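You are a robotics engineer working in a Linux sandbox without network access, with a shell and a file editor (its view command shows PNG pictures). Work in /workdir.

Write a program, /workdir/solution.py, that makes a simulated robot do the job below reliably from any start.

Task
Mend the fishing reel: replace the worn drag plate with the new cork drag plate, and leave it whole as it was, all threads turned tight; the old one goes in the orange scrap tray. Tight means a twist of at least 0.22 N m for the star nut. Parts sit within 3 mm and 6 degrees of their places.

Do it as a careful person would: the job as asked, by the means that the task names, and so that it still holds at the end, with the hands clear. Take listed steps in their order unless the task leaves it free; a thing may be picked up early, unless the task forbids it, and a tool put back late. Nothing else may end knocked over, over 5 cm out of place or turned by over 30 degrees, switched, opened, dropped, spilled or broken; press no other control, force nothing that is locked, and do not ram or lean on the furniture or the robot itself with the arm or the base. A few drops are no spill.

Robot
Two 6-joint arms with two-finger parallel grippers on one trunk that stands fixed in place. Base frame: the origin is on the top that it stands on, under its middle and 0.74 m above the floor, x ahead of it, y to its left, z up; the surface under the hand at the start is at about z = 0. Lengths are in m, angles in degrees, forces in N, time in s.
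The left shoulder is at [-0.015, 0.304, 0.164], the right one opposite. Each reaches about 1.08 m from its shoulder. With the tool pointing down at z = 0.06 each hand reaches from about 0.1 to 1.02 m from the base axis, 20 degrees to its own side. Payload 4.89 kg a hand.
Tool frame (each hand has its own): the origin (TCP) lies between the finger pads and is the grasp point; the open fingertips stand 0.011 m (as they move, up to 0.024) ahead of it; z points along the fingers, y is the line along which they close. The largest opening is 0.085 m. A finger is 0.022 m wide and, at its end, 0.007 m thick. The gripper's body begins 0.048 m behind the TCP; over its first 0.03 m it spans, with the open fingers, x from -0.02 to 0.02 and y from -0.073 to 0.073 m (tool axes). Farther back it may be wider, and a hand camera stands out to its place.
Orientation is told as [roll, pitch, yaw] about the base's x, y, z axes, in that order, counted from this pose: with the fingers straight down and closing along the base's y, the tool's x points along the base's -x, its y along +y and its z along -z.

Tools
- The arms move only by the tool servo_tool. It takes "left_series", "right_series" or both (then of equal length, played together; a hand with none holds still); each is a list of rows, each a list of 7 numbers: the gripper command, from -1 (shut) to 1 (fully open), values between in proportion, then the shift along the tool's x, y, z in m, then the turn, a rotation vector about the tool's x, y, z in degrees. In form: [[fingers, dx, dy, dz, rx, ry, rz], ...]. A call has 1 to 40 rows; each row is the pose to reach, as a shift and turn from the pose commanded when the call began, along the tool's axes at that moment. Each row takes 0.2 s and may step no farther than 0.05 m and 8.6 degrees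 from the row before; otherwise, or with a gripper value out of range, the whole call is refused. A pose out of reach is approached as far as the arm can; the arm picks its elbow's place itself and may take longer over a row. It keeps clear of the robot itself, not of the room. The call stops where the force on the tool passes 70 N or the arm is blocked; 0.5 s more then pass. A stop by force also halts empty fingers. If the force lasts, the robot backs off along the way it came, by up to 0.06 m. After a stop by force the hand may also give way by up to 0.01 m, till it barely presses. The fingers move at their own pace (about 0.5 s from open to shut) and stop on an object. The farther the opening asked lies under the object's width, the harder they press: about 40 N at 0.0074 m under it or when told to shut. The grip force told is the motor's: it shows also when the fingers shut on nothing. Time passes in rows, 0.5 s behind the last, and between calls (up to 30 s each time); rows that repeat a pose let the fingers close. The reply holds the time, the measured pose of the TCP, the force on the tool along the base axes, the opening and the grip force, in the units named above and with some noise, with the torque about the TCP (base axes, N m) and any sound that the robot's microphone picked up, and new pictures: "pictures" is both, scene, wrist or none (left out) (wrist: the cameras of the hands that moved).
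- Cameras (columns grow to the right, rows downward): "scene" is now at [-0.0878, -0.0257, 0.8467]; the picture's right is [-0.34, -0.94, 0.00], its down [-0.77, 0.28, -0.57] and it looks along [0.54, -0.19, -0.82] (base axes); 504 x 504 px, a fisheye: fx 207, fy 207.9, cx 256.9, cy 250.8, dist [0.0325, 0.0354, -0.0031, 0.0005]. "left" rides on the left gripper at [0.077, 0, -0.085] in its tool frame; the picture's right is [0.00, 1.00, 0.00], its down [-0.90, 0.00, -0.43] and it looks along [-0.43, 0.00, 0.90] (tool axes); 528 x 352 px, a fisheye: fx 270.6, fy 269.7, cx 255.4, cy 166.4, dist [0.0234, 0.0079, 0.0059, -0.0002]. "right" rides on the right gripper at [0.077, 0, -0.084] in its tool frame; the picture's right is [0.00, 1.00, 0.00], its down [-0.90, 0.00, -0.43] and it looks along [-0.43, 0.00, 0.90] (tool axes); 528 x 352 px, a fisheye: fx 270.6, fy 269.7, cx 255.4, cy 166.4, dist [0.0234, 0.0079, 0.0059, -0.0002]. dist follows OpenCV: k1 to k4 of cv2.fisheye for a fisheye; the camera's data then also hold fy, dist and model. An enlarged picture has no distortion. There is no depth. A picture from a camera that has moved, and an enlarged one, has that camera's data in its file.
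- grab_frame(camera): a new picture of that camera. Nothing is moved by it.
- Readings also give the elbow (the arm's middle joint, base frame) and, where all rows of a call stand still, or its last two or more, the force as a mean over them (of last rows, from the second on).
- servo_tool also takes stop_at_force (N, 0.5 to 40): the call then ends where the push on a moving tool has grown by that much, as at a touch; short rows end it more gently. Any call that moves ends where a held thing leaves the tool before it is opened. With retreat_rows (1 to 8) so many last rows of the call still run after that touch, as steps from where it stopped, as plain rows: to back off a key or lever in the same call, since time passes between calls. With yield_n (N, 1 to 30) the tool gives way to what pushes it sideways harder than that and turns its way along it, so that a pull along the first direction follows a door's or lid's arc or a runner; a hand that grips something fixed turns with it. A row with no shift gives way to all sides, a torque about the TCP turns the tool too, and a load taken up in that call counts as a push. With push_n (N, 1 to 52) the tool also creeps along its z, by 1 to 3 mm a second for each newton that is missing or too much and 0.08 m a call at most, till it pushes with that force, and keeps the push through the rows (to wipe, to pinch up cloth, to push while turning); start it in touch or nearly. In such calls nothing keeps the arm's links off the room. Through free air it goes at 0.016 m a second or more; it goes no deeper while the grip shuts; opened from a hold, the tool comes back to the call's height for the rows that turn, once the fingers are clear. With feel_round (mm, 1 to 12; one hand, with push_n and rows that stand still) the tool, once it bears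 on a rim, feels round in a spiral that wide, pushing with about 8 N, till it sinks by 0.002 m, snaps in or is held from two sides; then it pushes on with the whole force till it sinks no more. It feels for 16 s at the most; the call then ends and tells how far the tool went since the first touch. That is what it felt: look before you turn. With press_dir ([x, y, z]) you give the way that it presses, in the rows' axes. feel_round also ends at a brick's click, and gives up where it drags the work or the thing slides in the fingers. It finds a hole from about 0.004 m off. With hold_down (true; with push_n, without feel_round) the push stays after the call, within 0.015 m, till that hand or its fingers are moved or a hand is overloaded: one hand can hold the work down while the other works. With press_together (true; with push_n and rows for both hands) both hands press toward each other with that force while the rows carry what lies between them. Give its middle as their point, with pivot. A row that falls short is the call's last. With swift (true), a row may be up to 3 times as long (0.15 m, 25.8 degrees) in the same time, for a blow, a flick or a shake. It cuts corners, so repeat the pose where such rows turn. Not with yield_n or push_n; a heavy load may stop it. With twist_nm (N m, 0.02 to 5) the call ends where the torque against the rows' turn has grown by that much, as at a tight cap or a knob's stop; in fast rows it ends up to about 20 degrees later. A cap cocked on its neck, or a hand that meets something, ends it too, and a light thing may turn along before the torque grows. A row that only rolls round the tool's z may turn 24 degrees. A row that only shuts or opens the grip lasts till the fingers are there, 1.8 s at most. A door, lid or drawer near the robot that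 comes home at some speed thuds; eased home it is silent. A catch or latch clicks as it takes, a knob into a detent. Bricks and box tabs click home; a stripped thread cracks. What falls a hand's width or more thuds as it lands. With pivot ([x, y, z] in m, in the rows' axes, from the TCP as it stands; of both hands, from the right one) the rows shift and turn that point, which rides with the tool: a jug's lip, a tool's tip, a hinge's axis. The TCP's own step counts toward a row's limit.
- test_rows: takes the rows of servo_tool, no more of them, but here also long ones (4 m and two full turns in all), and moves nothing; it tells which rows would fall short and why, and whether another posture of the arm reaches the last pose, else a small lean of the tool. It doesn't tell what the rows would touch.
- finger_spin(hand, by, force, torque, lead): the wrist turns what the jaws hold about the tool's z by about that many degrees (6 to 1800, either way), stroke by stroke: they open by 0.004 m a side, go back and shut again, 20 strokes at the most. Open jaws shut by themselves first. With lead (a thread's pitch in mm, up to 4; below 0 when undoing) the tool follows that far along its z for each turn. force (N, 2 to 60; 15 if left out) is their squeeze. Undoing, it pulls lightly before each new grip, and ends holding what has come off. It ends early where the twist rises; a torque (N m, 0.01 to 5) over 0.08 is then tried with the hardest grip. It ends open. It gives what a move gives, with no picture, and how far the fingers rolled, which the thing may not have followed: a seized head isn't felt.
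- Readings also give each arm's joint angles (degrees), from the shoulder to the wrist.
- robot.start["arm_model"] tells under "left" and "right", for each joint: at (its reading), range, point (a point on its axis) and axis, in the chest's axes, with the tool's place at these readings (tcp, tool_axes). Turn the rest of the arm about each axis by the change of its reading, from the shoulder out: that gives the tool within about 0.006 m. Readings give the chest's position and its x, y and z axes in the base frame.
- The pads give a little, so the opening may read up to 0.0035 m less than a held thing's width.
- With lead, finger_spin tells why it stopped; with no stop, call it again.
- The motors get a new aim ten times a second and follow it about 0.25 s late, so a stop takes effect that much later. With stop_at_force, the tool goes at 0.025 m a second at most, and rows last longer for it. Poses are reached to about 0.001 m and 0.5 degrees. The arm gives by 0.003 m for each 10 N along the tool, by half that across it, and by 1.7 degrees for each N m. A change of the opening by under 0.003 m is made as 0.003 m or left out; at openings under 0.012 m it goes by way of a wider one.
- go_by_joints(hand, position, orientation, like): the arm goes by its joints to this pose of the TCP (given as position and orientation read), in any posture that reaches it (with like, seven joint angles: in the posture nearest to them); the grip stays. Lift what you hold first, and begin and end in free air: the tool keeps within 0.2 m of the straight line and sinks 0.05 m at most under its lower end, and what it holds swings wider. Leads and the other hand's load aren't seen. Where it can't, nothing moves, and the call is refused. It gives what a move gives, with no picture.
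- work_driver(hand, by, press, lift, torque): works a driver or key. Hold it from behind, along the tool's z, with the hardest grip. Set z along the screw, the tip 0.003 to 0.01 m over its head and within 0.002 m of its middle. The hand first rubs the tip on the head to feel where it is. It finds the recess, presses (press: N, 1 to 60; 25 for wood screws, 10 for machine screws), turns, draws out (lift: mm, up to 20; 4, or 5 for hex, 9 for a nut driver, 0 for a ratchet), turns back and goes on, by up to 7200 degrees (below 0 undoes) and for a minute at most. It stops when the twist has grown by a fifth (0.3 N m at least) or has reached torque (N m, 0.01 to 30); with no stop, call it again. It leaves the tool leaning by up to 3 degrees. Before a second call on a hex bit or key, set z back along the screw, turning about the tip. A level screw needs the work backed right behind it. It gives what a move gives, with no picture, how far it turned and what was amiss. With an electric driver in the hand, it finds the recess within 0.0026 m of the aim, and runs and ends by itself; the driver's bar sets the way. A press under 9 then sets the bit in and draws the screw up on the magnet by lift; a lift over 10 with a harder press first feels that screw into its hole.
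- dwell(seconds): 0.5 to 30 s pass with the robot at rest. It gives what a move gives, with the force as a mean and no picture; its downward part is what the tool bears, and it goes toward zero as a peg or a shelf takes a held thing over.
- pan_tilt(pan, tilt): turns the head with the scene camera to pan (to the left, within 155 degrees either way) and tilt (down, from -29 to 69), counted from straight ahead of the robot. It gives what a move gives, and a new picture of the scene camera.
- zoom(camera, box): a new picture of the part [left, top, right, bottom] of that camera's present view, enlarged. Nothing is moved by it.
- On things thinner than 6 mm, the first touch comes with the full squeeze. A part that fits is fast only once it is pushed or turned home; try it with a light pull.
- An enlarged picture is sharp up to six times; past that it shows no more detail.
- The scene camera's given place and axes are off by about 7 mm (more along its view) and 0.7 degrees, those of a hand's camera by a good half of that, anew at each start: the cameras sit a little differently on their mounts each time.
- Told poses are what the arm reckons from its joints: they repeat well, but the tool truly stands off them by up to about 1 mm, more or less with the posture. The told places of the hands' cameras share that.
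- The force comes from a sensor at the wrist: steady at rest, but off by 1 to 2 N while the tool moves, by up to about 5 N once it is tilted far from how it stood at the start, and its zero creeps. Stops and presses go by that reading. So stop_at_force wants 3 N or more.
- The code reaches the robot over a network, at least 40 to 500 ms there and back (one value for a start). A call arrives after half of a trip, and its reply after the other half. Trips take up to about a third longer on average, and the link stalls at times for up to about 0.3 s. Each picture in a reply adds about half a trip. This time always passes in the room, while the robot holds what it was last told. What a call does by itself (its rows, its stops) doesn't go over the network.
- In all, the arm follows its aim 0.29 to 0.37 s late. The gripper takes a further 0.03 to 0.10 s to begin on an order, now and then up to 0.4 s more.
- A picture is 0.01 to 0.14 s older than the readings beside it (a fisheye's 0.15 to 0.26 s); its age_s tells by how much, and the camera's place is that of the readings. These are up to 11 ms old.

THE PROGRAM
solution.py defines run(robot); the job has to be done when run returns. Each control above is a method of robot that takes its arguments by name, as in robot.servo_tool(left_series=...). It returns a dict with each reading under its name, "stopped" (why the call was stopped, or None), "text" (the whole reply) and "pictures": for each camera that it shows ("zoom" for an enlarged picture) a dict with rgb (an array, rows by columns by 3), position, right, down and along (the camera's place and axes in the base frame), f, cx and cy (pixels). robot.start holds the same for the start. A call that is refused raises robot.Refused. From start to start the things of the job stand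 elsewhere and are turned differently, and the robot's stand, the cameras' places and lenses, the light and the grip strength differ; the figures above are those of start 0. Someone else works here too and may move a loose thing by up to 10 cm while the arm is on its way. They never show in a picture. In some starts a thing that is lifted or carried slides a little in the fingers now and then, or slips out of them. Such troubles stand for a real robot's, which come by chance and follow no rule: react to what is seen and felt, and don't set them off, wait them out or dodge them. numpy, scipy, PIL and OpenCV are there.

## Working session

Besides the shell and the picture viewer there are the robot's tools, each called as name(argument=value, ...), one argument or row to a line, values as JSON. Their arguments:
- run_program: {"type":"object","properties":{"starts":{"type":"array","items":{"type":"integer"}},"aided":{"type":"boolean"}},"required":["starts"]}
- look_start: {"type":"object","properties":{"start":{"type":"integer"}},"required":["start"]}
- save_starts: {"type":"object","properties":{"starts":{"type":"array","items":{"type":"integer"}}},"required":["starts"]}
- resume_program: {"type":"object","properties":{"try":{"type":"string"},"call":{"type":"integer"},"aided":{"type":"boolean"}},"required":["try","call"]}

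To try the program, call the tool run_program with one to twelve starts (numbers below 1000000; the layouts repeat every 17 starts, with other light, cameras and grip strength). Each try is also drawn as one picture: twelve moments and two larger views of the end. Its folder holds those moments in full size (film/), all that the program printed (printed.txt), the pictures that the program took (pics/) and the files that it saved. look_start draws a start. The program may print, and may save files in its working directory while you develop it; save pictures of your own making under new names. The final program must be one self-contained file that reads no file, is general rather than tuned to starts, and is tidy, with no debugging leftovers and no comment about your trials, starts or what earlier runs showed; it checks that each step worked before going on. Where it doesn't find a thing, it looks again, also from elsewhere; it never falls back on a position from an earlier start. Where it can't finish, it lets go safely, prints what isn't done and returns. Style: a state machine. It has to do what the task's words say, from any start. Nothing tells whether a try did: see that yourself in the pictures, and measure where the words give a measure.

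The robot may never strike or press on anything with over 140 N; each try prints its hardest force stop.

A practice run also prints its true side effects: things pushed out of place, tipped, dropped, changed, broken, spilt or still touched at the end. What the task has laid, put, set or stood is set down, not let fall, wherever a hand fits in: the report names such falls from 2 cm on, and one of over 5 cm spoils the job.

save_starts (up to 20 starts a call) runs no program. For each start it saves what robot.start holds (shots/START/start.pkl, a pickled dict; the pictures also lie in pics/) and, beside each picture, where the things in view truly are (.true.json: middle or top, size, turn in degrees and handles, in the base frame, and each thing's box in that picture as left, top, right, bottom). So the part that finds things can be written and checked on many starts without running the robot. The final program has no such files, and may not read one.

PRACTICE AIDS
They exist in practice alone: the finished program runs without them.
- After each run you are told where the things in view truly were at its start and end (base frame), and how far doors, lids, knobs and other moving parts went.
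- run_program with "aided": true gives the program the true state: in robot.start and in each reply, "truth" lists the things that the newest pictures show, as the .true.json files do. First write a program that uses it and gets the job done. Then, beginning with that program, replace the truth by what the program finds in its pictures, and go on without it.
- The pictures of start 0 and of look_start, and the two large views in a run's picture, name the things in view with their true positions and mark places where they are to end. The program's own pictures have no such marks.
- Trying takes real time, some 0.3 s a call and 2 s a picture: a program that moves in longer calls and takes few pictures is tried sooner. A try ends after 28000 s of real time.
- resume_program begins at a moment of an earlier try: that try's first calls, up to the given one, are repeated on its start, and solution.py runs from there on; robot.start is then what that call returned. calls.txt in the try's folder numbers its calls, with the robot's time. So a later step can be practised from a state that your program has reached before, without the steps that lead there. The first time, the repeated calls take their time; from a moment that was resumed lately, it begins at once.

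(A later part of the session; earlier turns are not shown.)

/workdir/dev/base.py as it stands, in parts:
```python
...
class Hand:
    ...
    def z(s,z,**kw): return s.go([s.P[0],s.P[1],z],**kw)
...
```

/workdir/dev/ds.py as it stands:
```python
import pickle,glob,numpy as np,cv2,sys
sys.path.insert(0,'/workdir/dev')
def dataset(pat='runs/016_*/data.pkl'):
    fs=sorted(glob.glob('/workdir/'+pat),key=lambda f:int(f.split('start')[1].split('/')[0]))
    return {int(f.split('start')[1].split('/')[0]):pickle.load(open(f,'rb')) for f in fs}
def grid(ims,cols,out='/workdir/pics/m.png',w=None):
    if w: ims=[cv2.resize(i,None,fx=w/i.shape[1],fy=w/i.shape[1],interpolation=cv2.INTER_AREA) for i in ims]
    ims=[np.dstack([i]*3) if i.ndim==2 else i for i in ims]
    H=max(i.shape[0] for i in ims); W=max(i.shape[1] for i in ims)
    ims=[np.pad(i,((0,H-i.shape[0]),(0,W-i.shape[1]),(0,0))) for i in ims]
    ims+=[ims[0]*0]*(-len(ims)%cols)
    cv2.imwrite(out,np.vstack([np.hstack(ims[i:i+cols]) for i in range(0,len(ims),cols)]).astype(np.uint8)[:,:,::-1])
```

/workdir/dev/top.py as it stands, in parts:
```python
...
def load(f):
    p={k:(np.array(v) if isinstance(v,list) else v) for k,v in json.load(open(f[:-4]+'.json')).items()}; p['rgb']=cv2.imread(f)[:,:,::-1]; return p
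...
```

```bash
mkdir -p /workdir/src && cd /workdir && cat > dev/cal1.py <<'EOF'
import sys; sys.path.insert(0,'dev')
from ds import *
from scipy.spatial.transform import Rotation as Rot
from scipy.optimize import least_squares
from scipy.ndimage import map_coordinates
A0=np.array([[0,1,0],[-0.9026,0,-0.4305],[-0.4305,0,0.9026]])
class V:
    def __init__(s,p,C=None,A=None):
        s.p=p; s.C=np.array(p['position']) if C is None else C
        A=np.array([p['right'],p['down'],p['along']]) if A is None else A
        u,_,vt=np.linalg.svd(A); s.A=u@vt
    def fix(s,d):
        return V(s.p,s.C+s.A.T@d[:3],Rot.from_rotvec(d[3:6]).as_matrix().T@s.A)
    def proj(s,X):
        x=(np.atleast_2d(X)-s.C)@s.A.T
        return x[...,:2]/x[...,2:]*s.p['f']+[s.p['cx'],s.p['cy']]
    def hit(s,uv,z):
        d=np.c_[(uv-[s.p['cx'],s.p['cy']])/s.p['f'],np.ones(len(uv))]@s.A
        return s.C+d*((z-s.C[2])/d[:,2])[:,None]
    def plane(s,c,half,res):
        g=np.arange(-half,half+res/2,res); X,Y=np.meshgrid(g,g)
        uv=s.proj(np.dstack([c[0]+X,c[1]+Y,np.full_like(X,c[2])])).astype(np.float32)
        return cv2.remap(s.p['rgb'],uv[...,0],uv[...,1],cv2.INTER_LINEAR)
def dots(v,c):
    res=0.0002; im=v.plane([c[0],c[1],.077],.055,res); val=cv2.GaussianBlur(im.max(2),(0,0),1).astype(float)
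    bg=cv2.morphologyEx(val,cv2.MORPH_CLOSE,np.ones((75,75)))
    m=(val<0.4*bg).astype(np.uint8)
    out=[]
    for k in cv2.findContours(m,cv2.RETR_LIST,cv2.CHAIN_APPROX_NONE)[0]:
        a=cv2.contourArea(k); (x,y),r=cv2.minEnclosingCircle(k)
        if .005<r*res<.0075 and a>0.85*np.pi*r*r:
            X=np.array([c[0]-.055+x*res,c[1]-.055+y*res,.077]); r*=res
            th=np.linspace(0,2*np.pi,48,endpoint=False); rr=np.arange(-.0012,.00121,.00005)+r
            P=X+np.stack([np.cos(th)[:,None]*rr,np.sin(th)[:,None]*rr,np.zeros((48,len(rr)))],-1)
            uv=v.proj(P); g=map_coordinates(v.p['rgb'].astype(float).mean(2),[uv[...,1],uv[...,0]],order=1)
            lo,hi=g[:,:6].mean(1),g[:,-6:].mean(1)
            e=rr[0]+.00005*(np.clip((hi[:,None]-g)/(hi-lo)[:,None],0,1).sum(1)-.5)
            out.append(v.proj(X+np.c_[np.cos(th)*e,np.sin(th)*e,0*e]))
    return out
D=dataset()
for mode in ('cam','tcp'):
  print(mode)
  for s,d in D.items():
    T=d['truth']['star nut']; c=np.array(T['centre']); yaw=np.radians(T['yaw'])
    obs=[]
    for k in ('c0','c1','c2','c3','c4'):
        p,(P,R),q=d[k]; v=V(p) if mode=='cam' else V(p,P+R@[.077,0,-.084],A0@R.T)
        for e in dots(v,c): obs.append((v,e))
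    def res(x,full=False):
        out=[]
        for v,e in obs:
            X=v.fix(x[:6]).hit(e,x[9])[:,:2]-x[6:8]; m=X.mean(0); a=np.round((np.arctan2(m[1],m[0])-x[8])/(np.pi/4))*np.pi/4+x[8]
            out.append(np.linalg.norm(X-x[10]*np.array([np.cos(a),np.sin(a)]),axis=1)-x[11])
        return np.r_[np.concatenate(out)*1000/7,x[:3]/.004*.05,x[3:6]/.007*.05]
    r=least_squares(res,[0]*6+[c[0],c[1],yaw,.077,.032,.006],loss='soft_l1',f_scale=.03,x_scale=[.001]*3+[.01]*3+[.001,.001,.01,.001,.001,.001]); x=r.x
    print(s,len(obs),'rms %.3f'%(7*np.sqrt(np.mean(r.fun[:-6]**2))),np.round(x[:3]*1000,1),np.round(np.degrees(x[3:6]),2),np.round((x[6:8]-c[:2])*1000,2),'yaw %.2f z %.2f R %.3f r %.3f'%(np.degrees(x[8]-yaw),*(x[9:12]*1000)))
EOF
python dev/cal1.py
```

```text
cam
0 17 rms 1.302 [ 1.2  0.8 -2.1] [0.28 0.09 0.24] [ 1.15 -1.47] yaw 0.06 z 77.68 R 32.678 r 6.379
1 20 rms 2.151 [-1.6  1.5 -0.8] [ 0.49 -0.46 -0.49] [-0.37  0.22] yaw 0.29 z 79.12 R 32.271 r 6.328
2 21 rms 1.381 [-2.4 31.2 68. ] [9.47 1.58 1.49] [1.04 0.1 ] yaw -0.73 z 125.94 R 11.833 r 2.418
3 22 rms 2.090 [-1.1 35.4 77.3] [11.04  1.16 -1.97] [0.67 0.92] yaw 1.83 z 132.85 R 8.885 r 1.933
4 18 rms 1.194 [ 0.4 30.  65.3] [ 7.75  0.82 -1.69] [0.37 1.07] yaw 1.24 z 123.16 R 12.574 r 2.546
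6 21 rms 3.458 [ 0.8  5.2 11.3] [ 1.01 -0.37  0.13] [-0.6  -0.69] yaw -0.39 z 84.12 R 29.886 r 5.877
8 19 rms 1.676 [ 0.3 32.9 69. ] [ 9.09  0.62 -0.05] [ 0.19 -0.57] yaw -0.13 z 129.11 R 10.619 r 2.212
10 21 rms 3.366 [4.2 4.9 9.5] [ 1.34 -0.09 -0.1 ] [-1.58  0.7 ] yaw 0.22 z 83.37 R 30.272 r 5.927
11 21 rms 1.569 [-1.4 33.6 83.5] [12.02  0.23 -0.16] [-0.11  0.49] yaw -1.71 z 132.96 R 7.690 r 1.787
13 24 rms 1.925 [ 0.9 34.4 78.3] [12.01 -1.12 -0.54] [-0.41  1.13] yaw 0.84 z 131.72 R 8.450 r 1.766
15 17 rms 0.082 [-1.6 -3.3 -7.6] [-0.08  0.15 -0.71] [-0.07  0.42] yaw 0.40 z 76.91 R 32.989 r 6.455
16 21 rms 1.695 [-4.   0.6 -2.2] [ 0.42 -0.26 -0.24] [0.78 0.02] yaw -0.05 z 77.33 R 32.813 r 6.355
tcp
0 17 rms 1.297 [ 1.3  0.8 -1.8] [0.19 0.12 0.37] [ 0.33 -0.75] yaw -0.14 z 78.12 R 32.602 r 6.366
1 20 rms 2.137 [-2.5  1.5 -0.1] [ 0.42 -0.15 -0.38] [ 0.57 -0.02] yaw 0.18 z 79.22 R 32.131 r 6.301
2 21 rms 1.371 [-2.7 31.5 67.3] [9.38 1.66 1.33] [ 0.23 -0.26] yaw -0.58 z 126.42 R 11.860 r 2.419
3 22 rms 2.083 [-1.4 35.3 77.3] [10.78  1.57 -2.63] [ 0.41 -0.09] yaw 2.45 z 132.83 R 8.897 r 1.930
4 18 rms 1.195 [ 0.7 29.9 65.5] [ 7.6   0.66 -0.53] [0.22 0.13] yaw 0.17 z 123.20 R 12.614 r 2.538
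6 21 rms 3.493 [-0.1  6.4 10.4] [ 1.38 -0.11 -0.11] [0.21 0.  ] yaw -0.03 z 84.04 R 30.101 r 5.921
8 19 rms 1.666 [ 0.5 33.4 69.6] [9.25 0.4  0.32] [0.55 0.13] yaw -0.54 z 129.77 R 10.492 r 2.162
10 21 rms 3.416 [4.7 5.3 8. ] [ 1.56 -0.21  0.12] [-0.81  0.28] yaw -0.11 z 82.82 R 30.685 r 5.998
11 21 rms 1.536 [-1.2 34.1 83.1] [1.207e+01 1.200e-01 1.000e-02] [-0.39 -0.4 ] yaw -1.94 z 134.66 R 7.538 r 1.768
13 23 rms 3.303 [-0.7  6.   1.7] [ 1.32  0.13 -0.08] [0.12 0.63] yaw 0.38 z 85.21 R 29.716 r 5.771
15 17 rms 0.072 [-0.6 -3.2 -8.7] [-0.07 -0.12  0.13] [ 0.46 -0.51] yaw -0.56 z 76.83 R 33.227 r 6.503
16 21 rms 1.664 [-5.6  0.1 -0.8] [ 0.11  0.25 -0.68] [0.08 0.19] yaw 0.42 z 78.03 R 32.545 r 6.299
```

```bash
cd /workdir && python - <<'EOF'
s=open('dev/cal1.py').read()
s=s.replace("            X=np.array([c[0]-.055+x*res,c[1]-.055+y*res,.077]); r*=res\n","            X=np.array([c[0]-.055+x*res,c[1]-.055+y*res,.077]); r*=res\n            if abs(np.linalg.norm(X[:2]-c[:2])-.033)>.008 or r<.0057: continue\n")
s=s.replace("        for e in dots(v,c): obs.append((v,e))","""        for e in dots(v,c):
            X=v.hit(e,.077)[:,:2]; k=least_squares(lambda x:np.linalg.norm(X-x[:2],axis=1)-x[2],[*X.mean(0),.006]); 
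            if np.abs(k.fun).max()<.0003 and k.x[2]>.006: obs.append((v,e))""")
s=s.replace("-x[11])\n","-x[11]); out[-1]*=.0065/x[11]\n")
open('dev/cal1.py','w').write(s)
EOF
python dev/cal1.py
```

```text
cam
0 16 rms 0.034 [ 1.2  0.1 -3.3] [0.16 0.07 0.23] [ 1.17 -1.5 ] yaw 0.09 z 76.88 R 33.061 r 6.439
1 16 rms 0.031 [-1.3 -0.5 -3.4] [ 0.2  -0.54 -0.29] [-0.45  0.19] yaw 0.00 z 76.95 R 33.154 r 6.470
2 16 rms 0.055 [-0.7 -3.4  0.4] [ 0.34 -0.38  0.76] [ 0.41 -0.01] yaw -0.08 z 75.46 R 33.272 r 6.448
3 16 rms 0.049 [ 0.3  3.  -3.6] [ 0.11 -0.37 -0.28] [0.37 0.79] yaw -0.04 z 76.02 R 33.442 r 6.538
4 15 rms 0.058 [ 3.2  1.4 -4.1] [ 0.54 -0.07 -0.55] [0.22 0.48] yaw 0.51 z 76.55 R 33.202 r 6.459
6 18 rms 0.037 [ 0.5 -1.2  3.2] [-0.11 -0.25  0.09] [-0.61 -0.73] yaw -0.31 z 76.92 R 32.761 r 6.399
8 15 rms 0.110 [ 1.8 -0.8 -8.2] [-0.3   0.36 -0.11] [ 0.08 -1.47] yaw 0.14 z 76.31 R 33.207 r 6.503
10 16 rms 0.067 [ 4.9 -1.2  1.7] [ 0.3  -0.18  0.05] [-1.72  0.69] yaw -0.07 z 76.54 R 32.999 r 6.415
11 16 rms 0.051 [-8.2 -0.9  0.5] [ 0.76  0.67 -0.09] [-0.31  0.08] yaw 0.04 z 75.51 R 33.395 r 6.552
13 17 rms 0.046 [ 0.3 -2.4 -8.7] [-0.01 -0.18  0.38] [-0.92  1.46] yaw -0.18 z 75.67 R 33.202 r 6.405
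15 16 rms 0.050 [-1.6 -3.3 -7.6] [-0.09  0.15 -0.7 ] [-0.07  0.42] yaw 0.40 z 76.82 R 33.007 r 6.462
16 18 rms 0.076 [-3.9 -0.  -3. ] [ 0.32 -0.3  -0.13] [0.74 0.  ] yaw -0.21 z 76.72 R 33.084 r 6.394
tcp
0 16 rms 0.038 [ 1.3  0.  -3. ] [0.07 0.1  0.36] [ 0.35 -0.78] yaw -0.10 z 77.32 R 32.984 r 6.426
1 16 rms 0.045 [-2.4 -0.5 -2.7] [ 0.11 -0.18 -0.2 ] [ 0.49 -0.05] yaw -0.08 z 77.06 R 33.000 r 6.440
2 16 rms 0.037 [-0.9 -3.1  0.3] [ 0.27 -0.37  0.74] [-0.42 -0.41] yaw -0.05 z 76.34 R 33.108 r 6.418
3 16 rms 0.035 [-0.4  3.  -2.5] [-0.07 -0.16 -0.4 ] [ 0.07 -0.24] yaw 0.05 z 76.82 R 33.103 r 6.471
4 15 rms 0.037 [ 3.5  1.5 -3.4] [ 0.47 -0.08  0.08] [ 0.06 -0.4 ] yaw -0.14 z 76.91 R 33.081 r 6.434
6 18 rms 0.079 [-0.4 -0.2  1.9] [ 0.22 -0.02 -0.09] [ 0.19 -0.03] yaw -0.04 z 76.52 R 33.093 r 6.460
8 15 rms 0.037 [ 2.2  0.1 -6.9] [-0.17  0.26 -0.05] [ 0.4  -0.76] yaw 0.01 z 77.15 R 32.905 r 6.436
10 16 rms 0.037 [ 5.3 -0.4  0.7] [ 0.57 -0.28  0.21] [-0.92  0.27] yaw -0.30 z 76.33 R 33.270 r 6.461
11 16 rms 0.046 [-7.6  0.2  1.4] [ 0.81  0.57 -0.03] [-0.71 -0.7 ] yaw -0.06 z 77.90 R 32.893 r 6.452
13 17 rms 0.049 [-0.8 -1.7 -8.9] [-0.    0.15  0.2 ] [0.02 0.61] yaw 0.03 z 77.04 R 33.055 r 6.380
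15 16 rms 0.034 [-0.6 -3.4 -8.8] [-0.09 -0.12  0.14] [ 0.46 -0.51] yaw -0.58 z 76.73 R 33.270 r 6.514
16 18 rms 0.047 [-5.3 -0.5 -1.6] [ 0.03  0.18 -0.54] [0.04 0.16] yaw 0.20 z 77.43 R 32.815 r 6.340
```

```bash
cd /workdir && ls runs/008_start0/*.pkl runs/011_start0/*.pkl runs/012_start0/*.pkl && python -c "
import sys; sys.path.insert(0,'dev')
from ds import *
fs=sorted(glob.glob('runs/008_start0/*.pkl')+glob.glob('runs/011_start0/*.pkl')+glob.glob('runs/012_start0/*.pkl'))
ims=[]
for f in fs:
    z,p,(P,R),w=pickle.load(open(f,'rb')); im=z['rgb'].copy(); cv2.putText(im,f.split('/')[1][:3]+f.split('/')[-1][:-4]+' z%.3f'%P[2],(5,25),0,.8,(255,255,0),2); ims.append(im)
grid(ims,5,w=390)
"
```

```text
runs/008_start0/collar_grip.pkl
runs/008_start0/collar_lift.pkl
runs/008_start0/collar_on.pkl
runs/008_start0/collar_table.pkl
runs/008_start0/nut_held.pkl
runs/008_start0/nut_table.pkl
runs/008_start0/old_on.pkl
runs/008_start0/old_on2.pkl
runs/008_start0/spool_grip.pkl
runs/008_start0/spool_lift.pkl
runs/008_start0/spool_on.pkl
runs/008_start0/spool_table.pkl
runs/011_start0/collar_held.pkl
runs/011_start0/collar_table.pkl
runs/011_start0/old_on.pkl
runs/011_start0/old_on2.pkl
runs/011_start0/spool_grip.pkl
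runs/011_start0/spool_held.pkl
runs/011_start0/spool_on.pkl
runs/011_start0/spool_table.pkl
runs/012_start0/old_grip.pkl
runs/012_start0/old_held.pkl
runs/012_start0/side.pkl
```

View /workdir/pics/m.png

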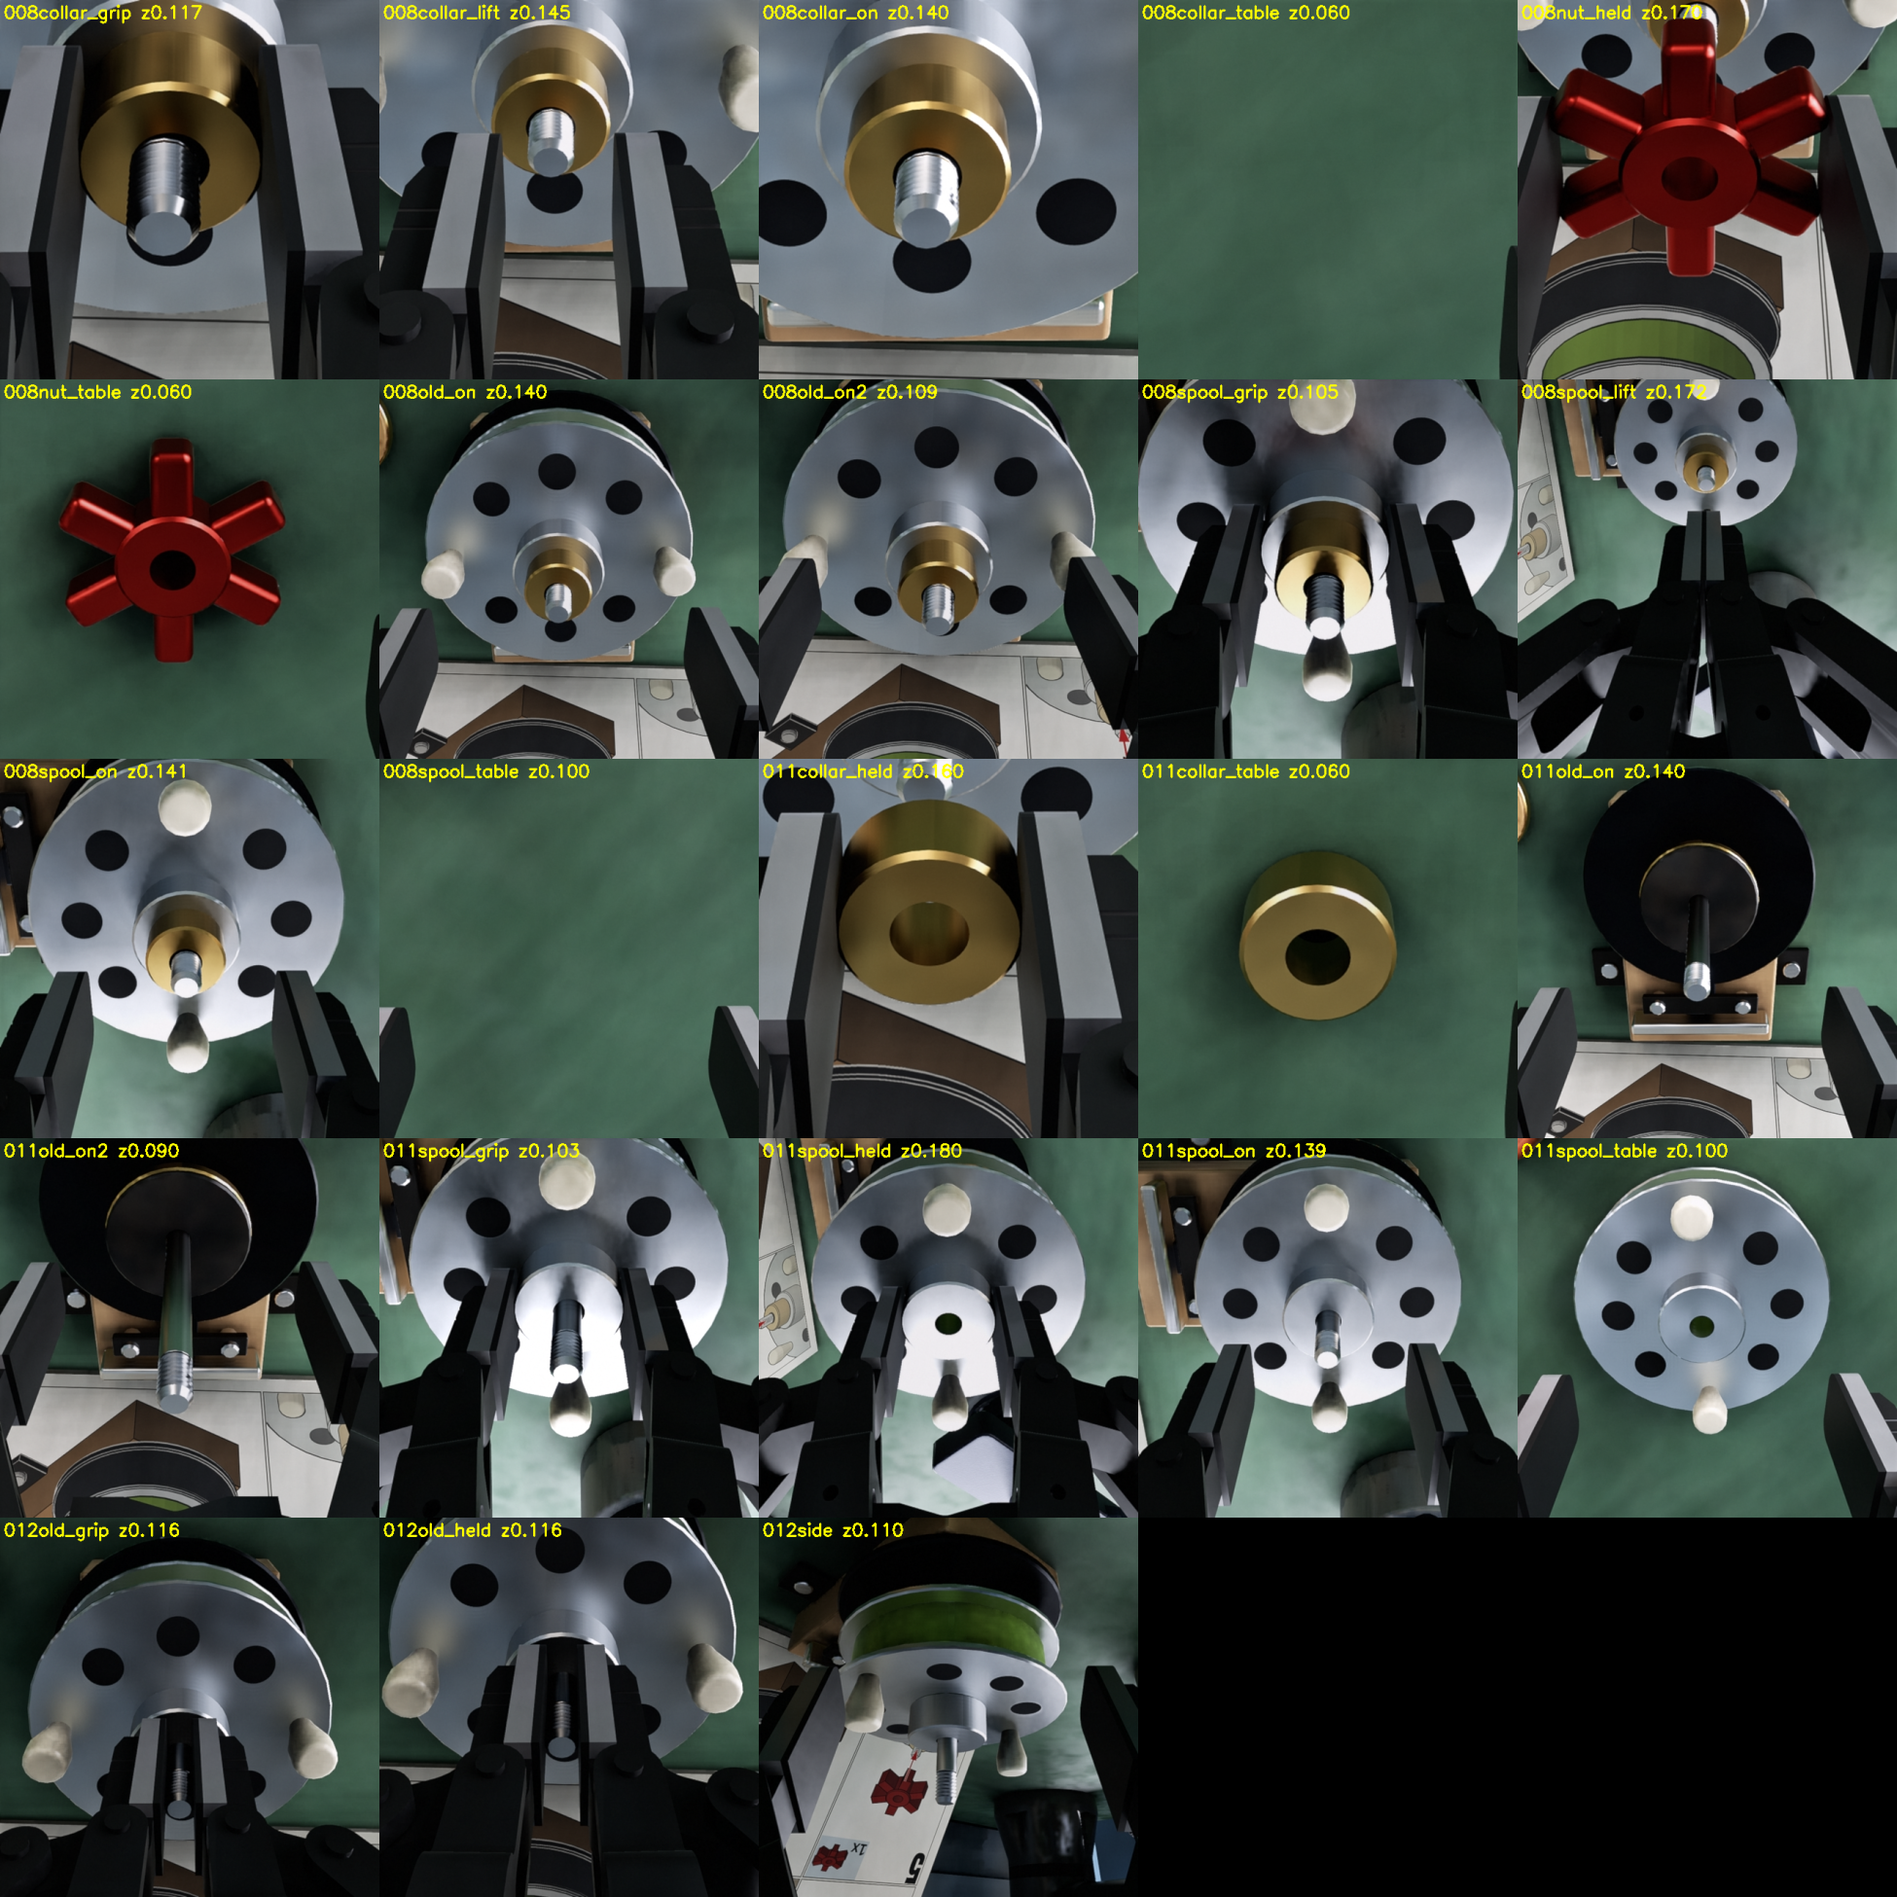

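```bash
cd /workdir && cat > dev/meas.py <<'EOF'
import sys; sys.path.insert(0,'dev')
from ds import *
from scipy.spatial.transform import Rotation as Rot
exec(open('dev/cal1.py').read().split('def dots')[0])
fix=np.r_[np.array([1.3,0,-3.0])/1000,np.radians([.07,.1,.36])]
S=np.array([0.18035,-0.10278])
def view(f):
    z,p,(P,R),w=pickle.load(open(f,'rb')); return V(z,P+R@[.077,0,-.084],A0@R.T).fix(fix),P,R
def overlay(v,circ,sc=2):
    im=cv2.resize((255*(v.p['rgb']/255.)**.55).astype(np.uint8),None,fx=sc,fy=sc,interpolation=cv2.INTER_CUBIC)
    th=np.linspace(0,2*np.pi,40,endpoint=False)
    for c,z,r in circ:
        for u in v.proj(np.c_[c[0]+r*np.cos(th),c[1]+r*np.sin(th),z+0*th]):
            cv2.circle(im,tuple(int(round(a)) for a in (u+.5)*sc-.5),1,(255,0,255),-1)
    return im
if __name__=='__main__':
    ims=[]
    v,P,R=view('runs/011_start0/old_on2.pkl'); ims.append(overlay(v,[(S,.049,.026),(S,.049,.0045),(S,.114,.003),(S,.040,.026),(S,.034,.053)]))
    v,P,R=view('runs/008_start0/collar_on.pkl'); ims.append(overlay(v,[(S,.103,.0102),(S,.103,.0048),(S,.114,.003),(S,.091,.011),(S,.091,.0152),(S,.077,.016)]))
    grid(ims,2,w=950)
EOF
python dev/meas.py
```

```text
(no output)
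```

View /workdir/pics/m.png

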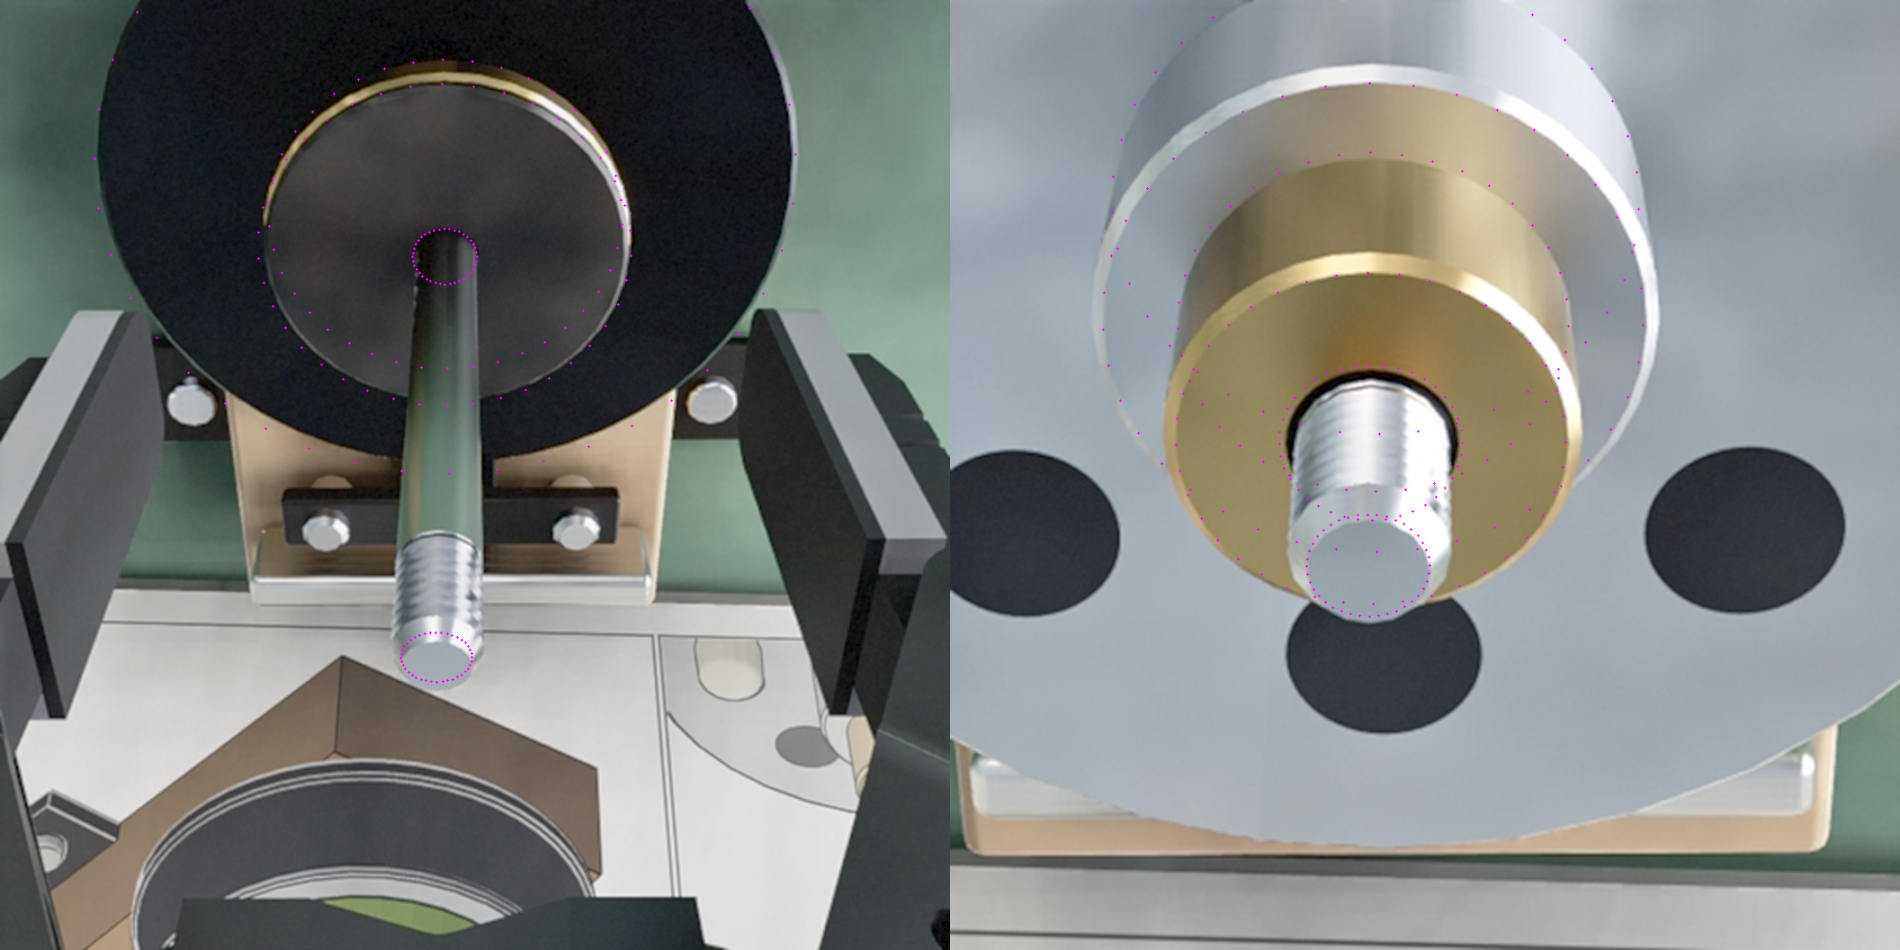

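```bash
cd /workdir && cat > dev/meas2.py <<'EOF'
exec(open('dev/meas.py').read().split("if __name__")[0])
d=dataset('runs/016_start0/data.pkl')[0]
def vw(k):
    p,(P,R),q=d[k]; return V(p,P+R@[.077,0,-.084],A0@R.T).fix(fix)
vs=[vw('c1'),vw('c3'),view('runs/011_start0/old_on.pkl')[0]]
a=np.radians(-45); U=np.array([np.cos(a),np.sin(a),0]); W=np.array([-np.sin(a),np.cos(a),0])
ims=[]
for z in (.004,.022,.034,.046):
    u,w=np.meshgrid(np.arange(-.07,.07,.0003),np.arange(.11,.03,-.0003))
    X=np.r_[S,z]+u[...,None]*U+w[...,None]*W
    for v in vs:
        uv=v.proj(X).astype(np.float32); im=(255*(cv2.remap(v.p['rgb'],uv[...,0],uv[...,1],1)/255.)**.6).astype(np.uint8)
        for t in np.arange(-.06,.07,.02): cv2.line(im,(int((t+.07)/.0003),0),(int((t+.07)/.0003),300),(255,0,255),1)
        for t in np.arange(.04,.11,.02): cv2.line(im,(0,int((.11-t)/.0003)),(500,int((.11-t)/.0003)),(255,0,255),1)
        cv2.putText(im,'z%.3f'%z,(3,15),0,.6,(255,255,0),2); ims.append(im)
grid(ims,3)
EOF
python dev/meas2.py
```

```text
(no output)
```

View /workdir/pics/m.png

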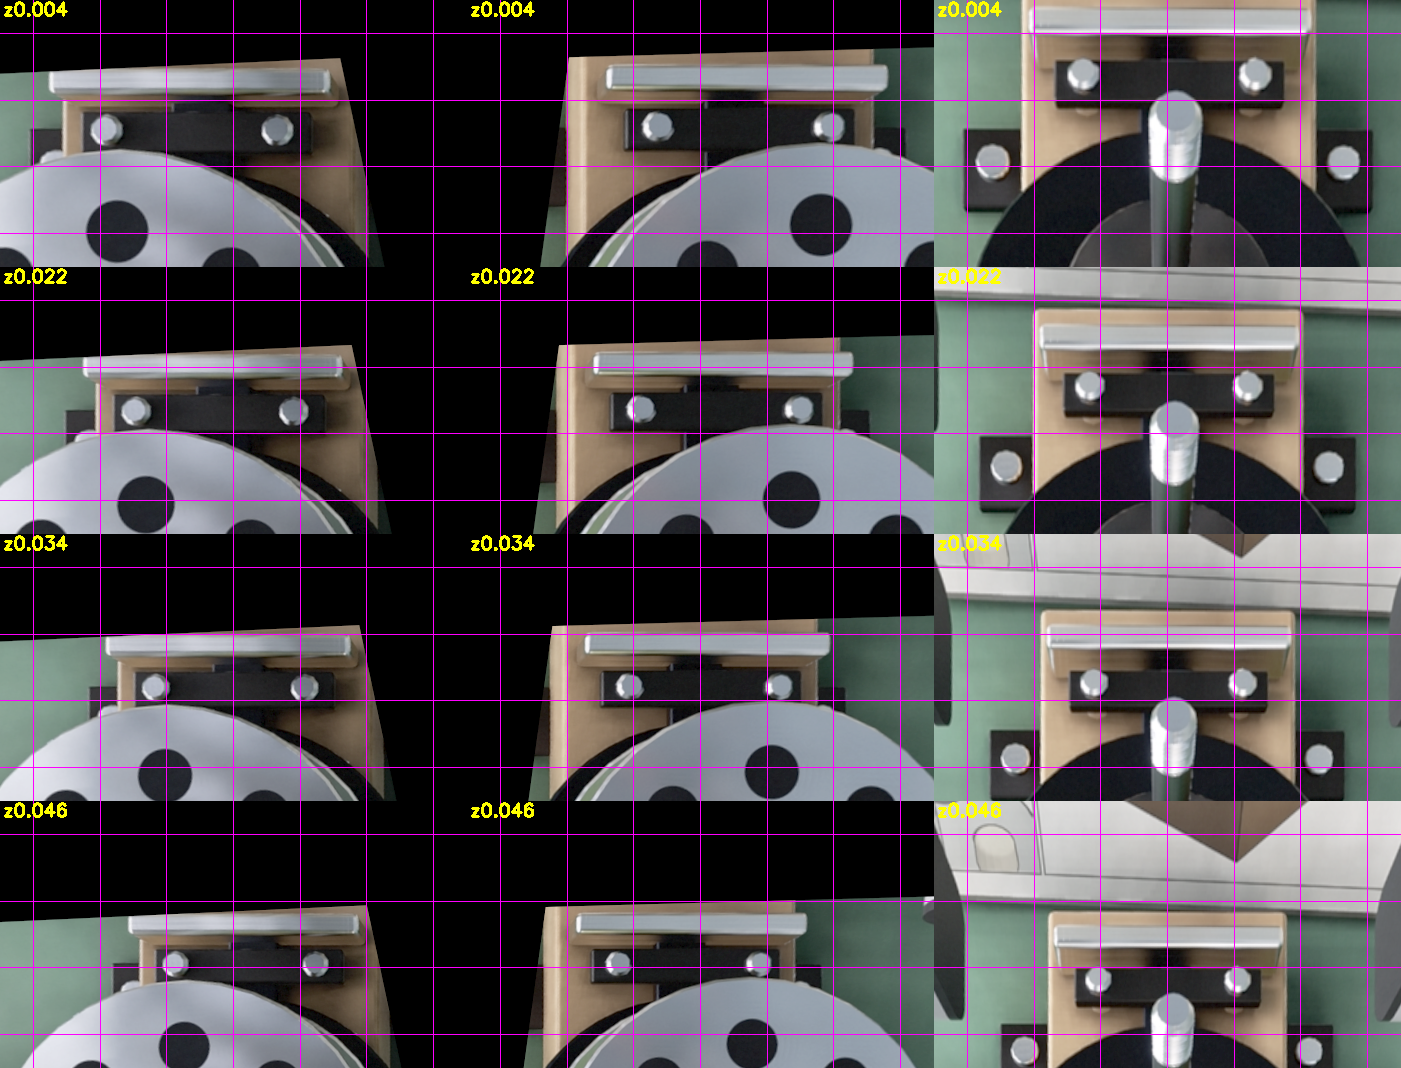

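```bash
cd /workdir && python -c "
import pickle,numpy as np
st=pickle.load(open('shots/0/start.pkl','rb')); print(list(st.keys())); m=st['arm_model']['right']; print(m if not isinstance(m,dict) else {k:v for k,v in m.items()})
print(set(str(pickle.load(open('shots/%d/start.pkl'%s,'rb'))['arm_model']['right']['joints'][0]['point']) for s in range(17)))
for s in range(17):
    st=pickle.load(open('shots/%d/start.pkl'%s,'rb')); print(s,st['left_position'],st['right_position'],st['head pan, tilt'])
"; head -c 1500 runs/016_start0/calls.txt
```

```text
['stopped', 'text', 't', 'left_position', 'left_orientation', 'left_ft_force', 'left_ft_torque', 'left_grip_width', 'left_finger_force', 'left_joint angles', 'left_elbow', 'right_position', 'right_orientation', 'right_ft_force', 'right_ft_torque', 'right_grip_width', 'right_finger_force', 'right_joint angles', 'right_elbow', 'chest position', 'chest axes', 'head pan, tilt', 'pictures', 'arm_model']
{'at': [-32.39, -14.92, 0.0, 98.36, 83.43, 89.99, -32.37], 'range': [[-170.0, 170.0], [-95.0, 112.0], [0.0, 0.0], [2.0, 164.0], [-66.0, 273.0], [-170.0, 170.0], [-175.0, 175.0]], 'point': [[0.06, -0.42, 0.0], [0.1339, -0.3035, 0.0], [0.1339, -0.3035, 0.0], [-0.0286, -0.3555, 0.4107], [0.3002, -0.5641, 0.4555], [0.3682, -0.4569, 0.4555], [0.4527, -0.5104, 0.3554]], 'axis': [[0.0, 0.0, 1.0], [0.5357, 0.8444, 0.0], [0.0, 0.0, 0.0], [0.5357, 0.8444, 0.0], [-0.5357, -0.8444, 0.0], [-0.8444, 0.5357, 0.0002], [0.0, 0.0003, -1.0]], 'slides': [False, False, False, False, False, False, False], 'tcp': [0.4527, -0.5104, 0.2134], 'tool_axes': [[-1.0, 0.0003, 0.0], [0.0003, 1.0, 0.0003], [0.0, 0.0003, -1.0]]}
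1 2.4 s servo_tool
2 3.6 s pan_tilt
3 3.9 s zoom
4 6.1 s servo_tool
5 8.5 s servo_tool
6 10.2 s servo_tool
7 11.7 s servo_tool
8 11.9 s zoom
9 15.7 s servo_tool
10 15.8 s zoom
11 19.6 s servo_tool
12 19.8 s zoom
13 23.6 s servo_tool
14 23.7 s zoom
15 26.1 s servo_tool
16 26.3 s zoomTraceback (most recent call last):
  File "<string>", line 4, in <module>
    print(set(str(pickle.load(open('shots/%d/start.pkl'%s,'rb'))['arm_model']['right']['joints'][0]['point']) for s in range(17)))
          ~~~^^^^^^^^^^^^^^^^^^^^^^^^^^^^^^^^^^^^^^^^^^^^^^^^^^^^^^^^^^^^^^^^^^^^^^^^^^^^^^^^^^^^^^^^^^^^^^^^^^^^^^^^^^^^^^^^^^^^
  File "<string>", line 4, in <genexpr>
    print(set(str(pickle.load(open('shots/%d/start.pkl'%s,'rb'))['arm_model']['right']['joints'][0]['point']) for s in range(17)))
                  ~~~~~~~~~~~~~~~~~~~~~~~~~~~~~~~~~~~~~~~~~~~~~~~~~~~~~~~~~~~~~~~~~~~~^^^^^^^^^^
KeyError: 'joints'
```

```bash
cd /workdir && python -c "
import pickle,numpy as np
for s in range(17):
    st=pickle.load(open('shots/%d/start.pkl'%s,'rb')); print(s,st['left_position'],st['right_position'],st['head pan, tilt'],st['arm_model']['right']['point'][0],st['chest position'])
"
```

```text
0 [0.5572, -0.0641, 0.3172] [0.4528, -0.5102, 0.3776] [-19.6, 55.2] [0.06, -0.42, 0.0] [0.0001, 0.0, 0.1641]
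1 [0.3886, -0.0078, 0.3758] [0.47, -0.5036, 0.3586] [-74.3, 68.8] [0.06, -0.42, 0.0] [0.0001, 0.0, 0.1638]
2 [0.4679, -0.0797, 0.3818] [0.6532, -0.2817, 0.2713] [-25.4, 68.8] [0.06, -0.42, 0.0] [0.0001, -0.0001, 0.1639]
3 [0.4676, -0.0824, 0.3677] [0.3924, -0.4702, 0.36] [-41.9, 68.8] [0.06, -0.42, 0.0] [0.0002, -0.0001, 0.164]
4 [0.4723, -0.054, 0.3935] [0.3719, -0.5452, 0.3739] [-25.0, 68.8] [0.06, -0.42, 0.0] [0.0001, -0.0001, 0.1637]
5 [0.3852, -0.0497, 0.3208] [0.4966, -0.514, 0.3857] [-13.3, 68.8] [0.06, -0.42, 0.0] [-0.0001, 0.0, 0.164]
6 [0.3873, -0.0304, 0.3402] [0.4939, -0.5702, 0.323] [-60.2, 51.1] [0.06, -0.42, 0.0] [0.0, 0.0, 0.164]
7 [0.3865, -0.0363, 0.3414] [0.4275, -0.4745, 0.3934] [2.3, 50.4] [0.06, -0.42, 0.0] [-0.0, -0.0001, 0.1639]
8 [0.4665, -0.0865, 0.3227] [0.5112, -0.5771, 0.3502] [-70.5, 68.8] [0.06, -0.42, 0.0] [0.0001, -0.0001, 0.164]
9 [0.3842, -0.0589, 0.3492] [0.379, -0.4567, 0.3245] [-20.1, 45.1] [0.06, -0.42, 0.0] [0.0001, 0.0, 0.1639]
10 [0.388, -0.015, 0.3537] [0.4881, -0.5274, 0.3451] [17.6, 63.8] [0.06, -0.42, 0.0] [0.0001, -0.0, 0.1639]
11 [0.5608, -0.0138, 0.3024] [0.5334, -0.56, 0.3549] [-11.9, 53.7] [0.06, -0.42, 0.0] [-0.0001, -0.0001, 0.1639]
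12 [0.4657, -0.0931, 0.3334] [0.4716, -0.5963, 0.3632] [-42.6, 41.1] [0.06, -0.42, 0.0] [0.0, -0.0001, 0.1641]
13 [0.3844, -0.0562, 0.3272] [0.3884, -0.588, 0.3978] [-28.0, 68.8] [0.06, -0.42, 0.0] [0.0, 0.0001, 0.164]
14 [0.3885, -0.0143, 0.3696] [0.4539, -0.5682, 0.3857] [-50.5, 51.7] [0.06, -0.42, 0.0] [-0.0, -0.0001, 0.1638]
15 [0.3842, -0.0579, 0.2971] [0.4115, -0.6267, 0.3888] [4.9, 54.3] [0.06, -0.42, 0.0] [-0.0, -0.0, 0.164]
16 [0.388, -0.021, 0.3739] [0.5125, -0.6261, 0.323] [-27.4, 40.6] [0.06, -0.42, 0.0] [-0.0, 0.0002, 0.164]
```

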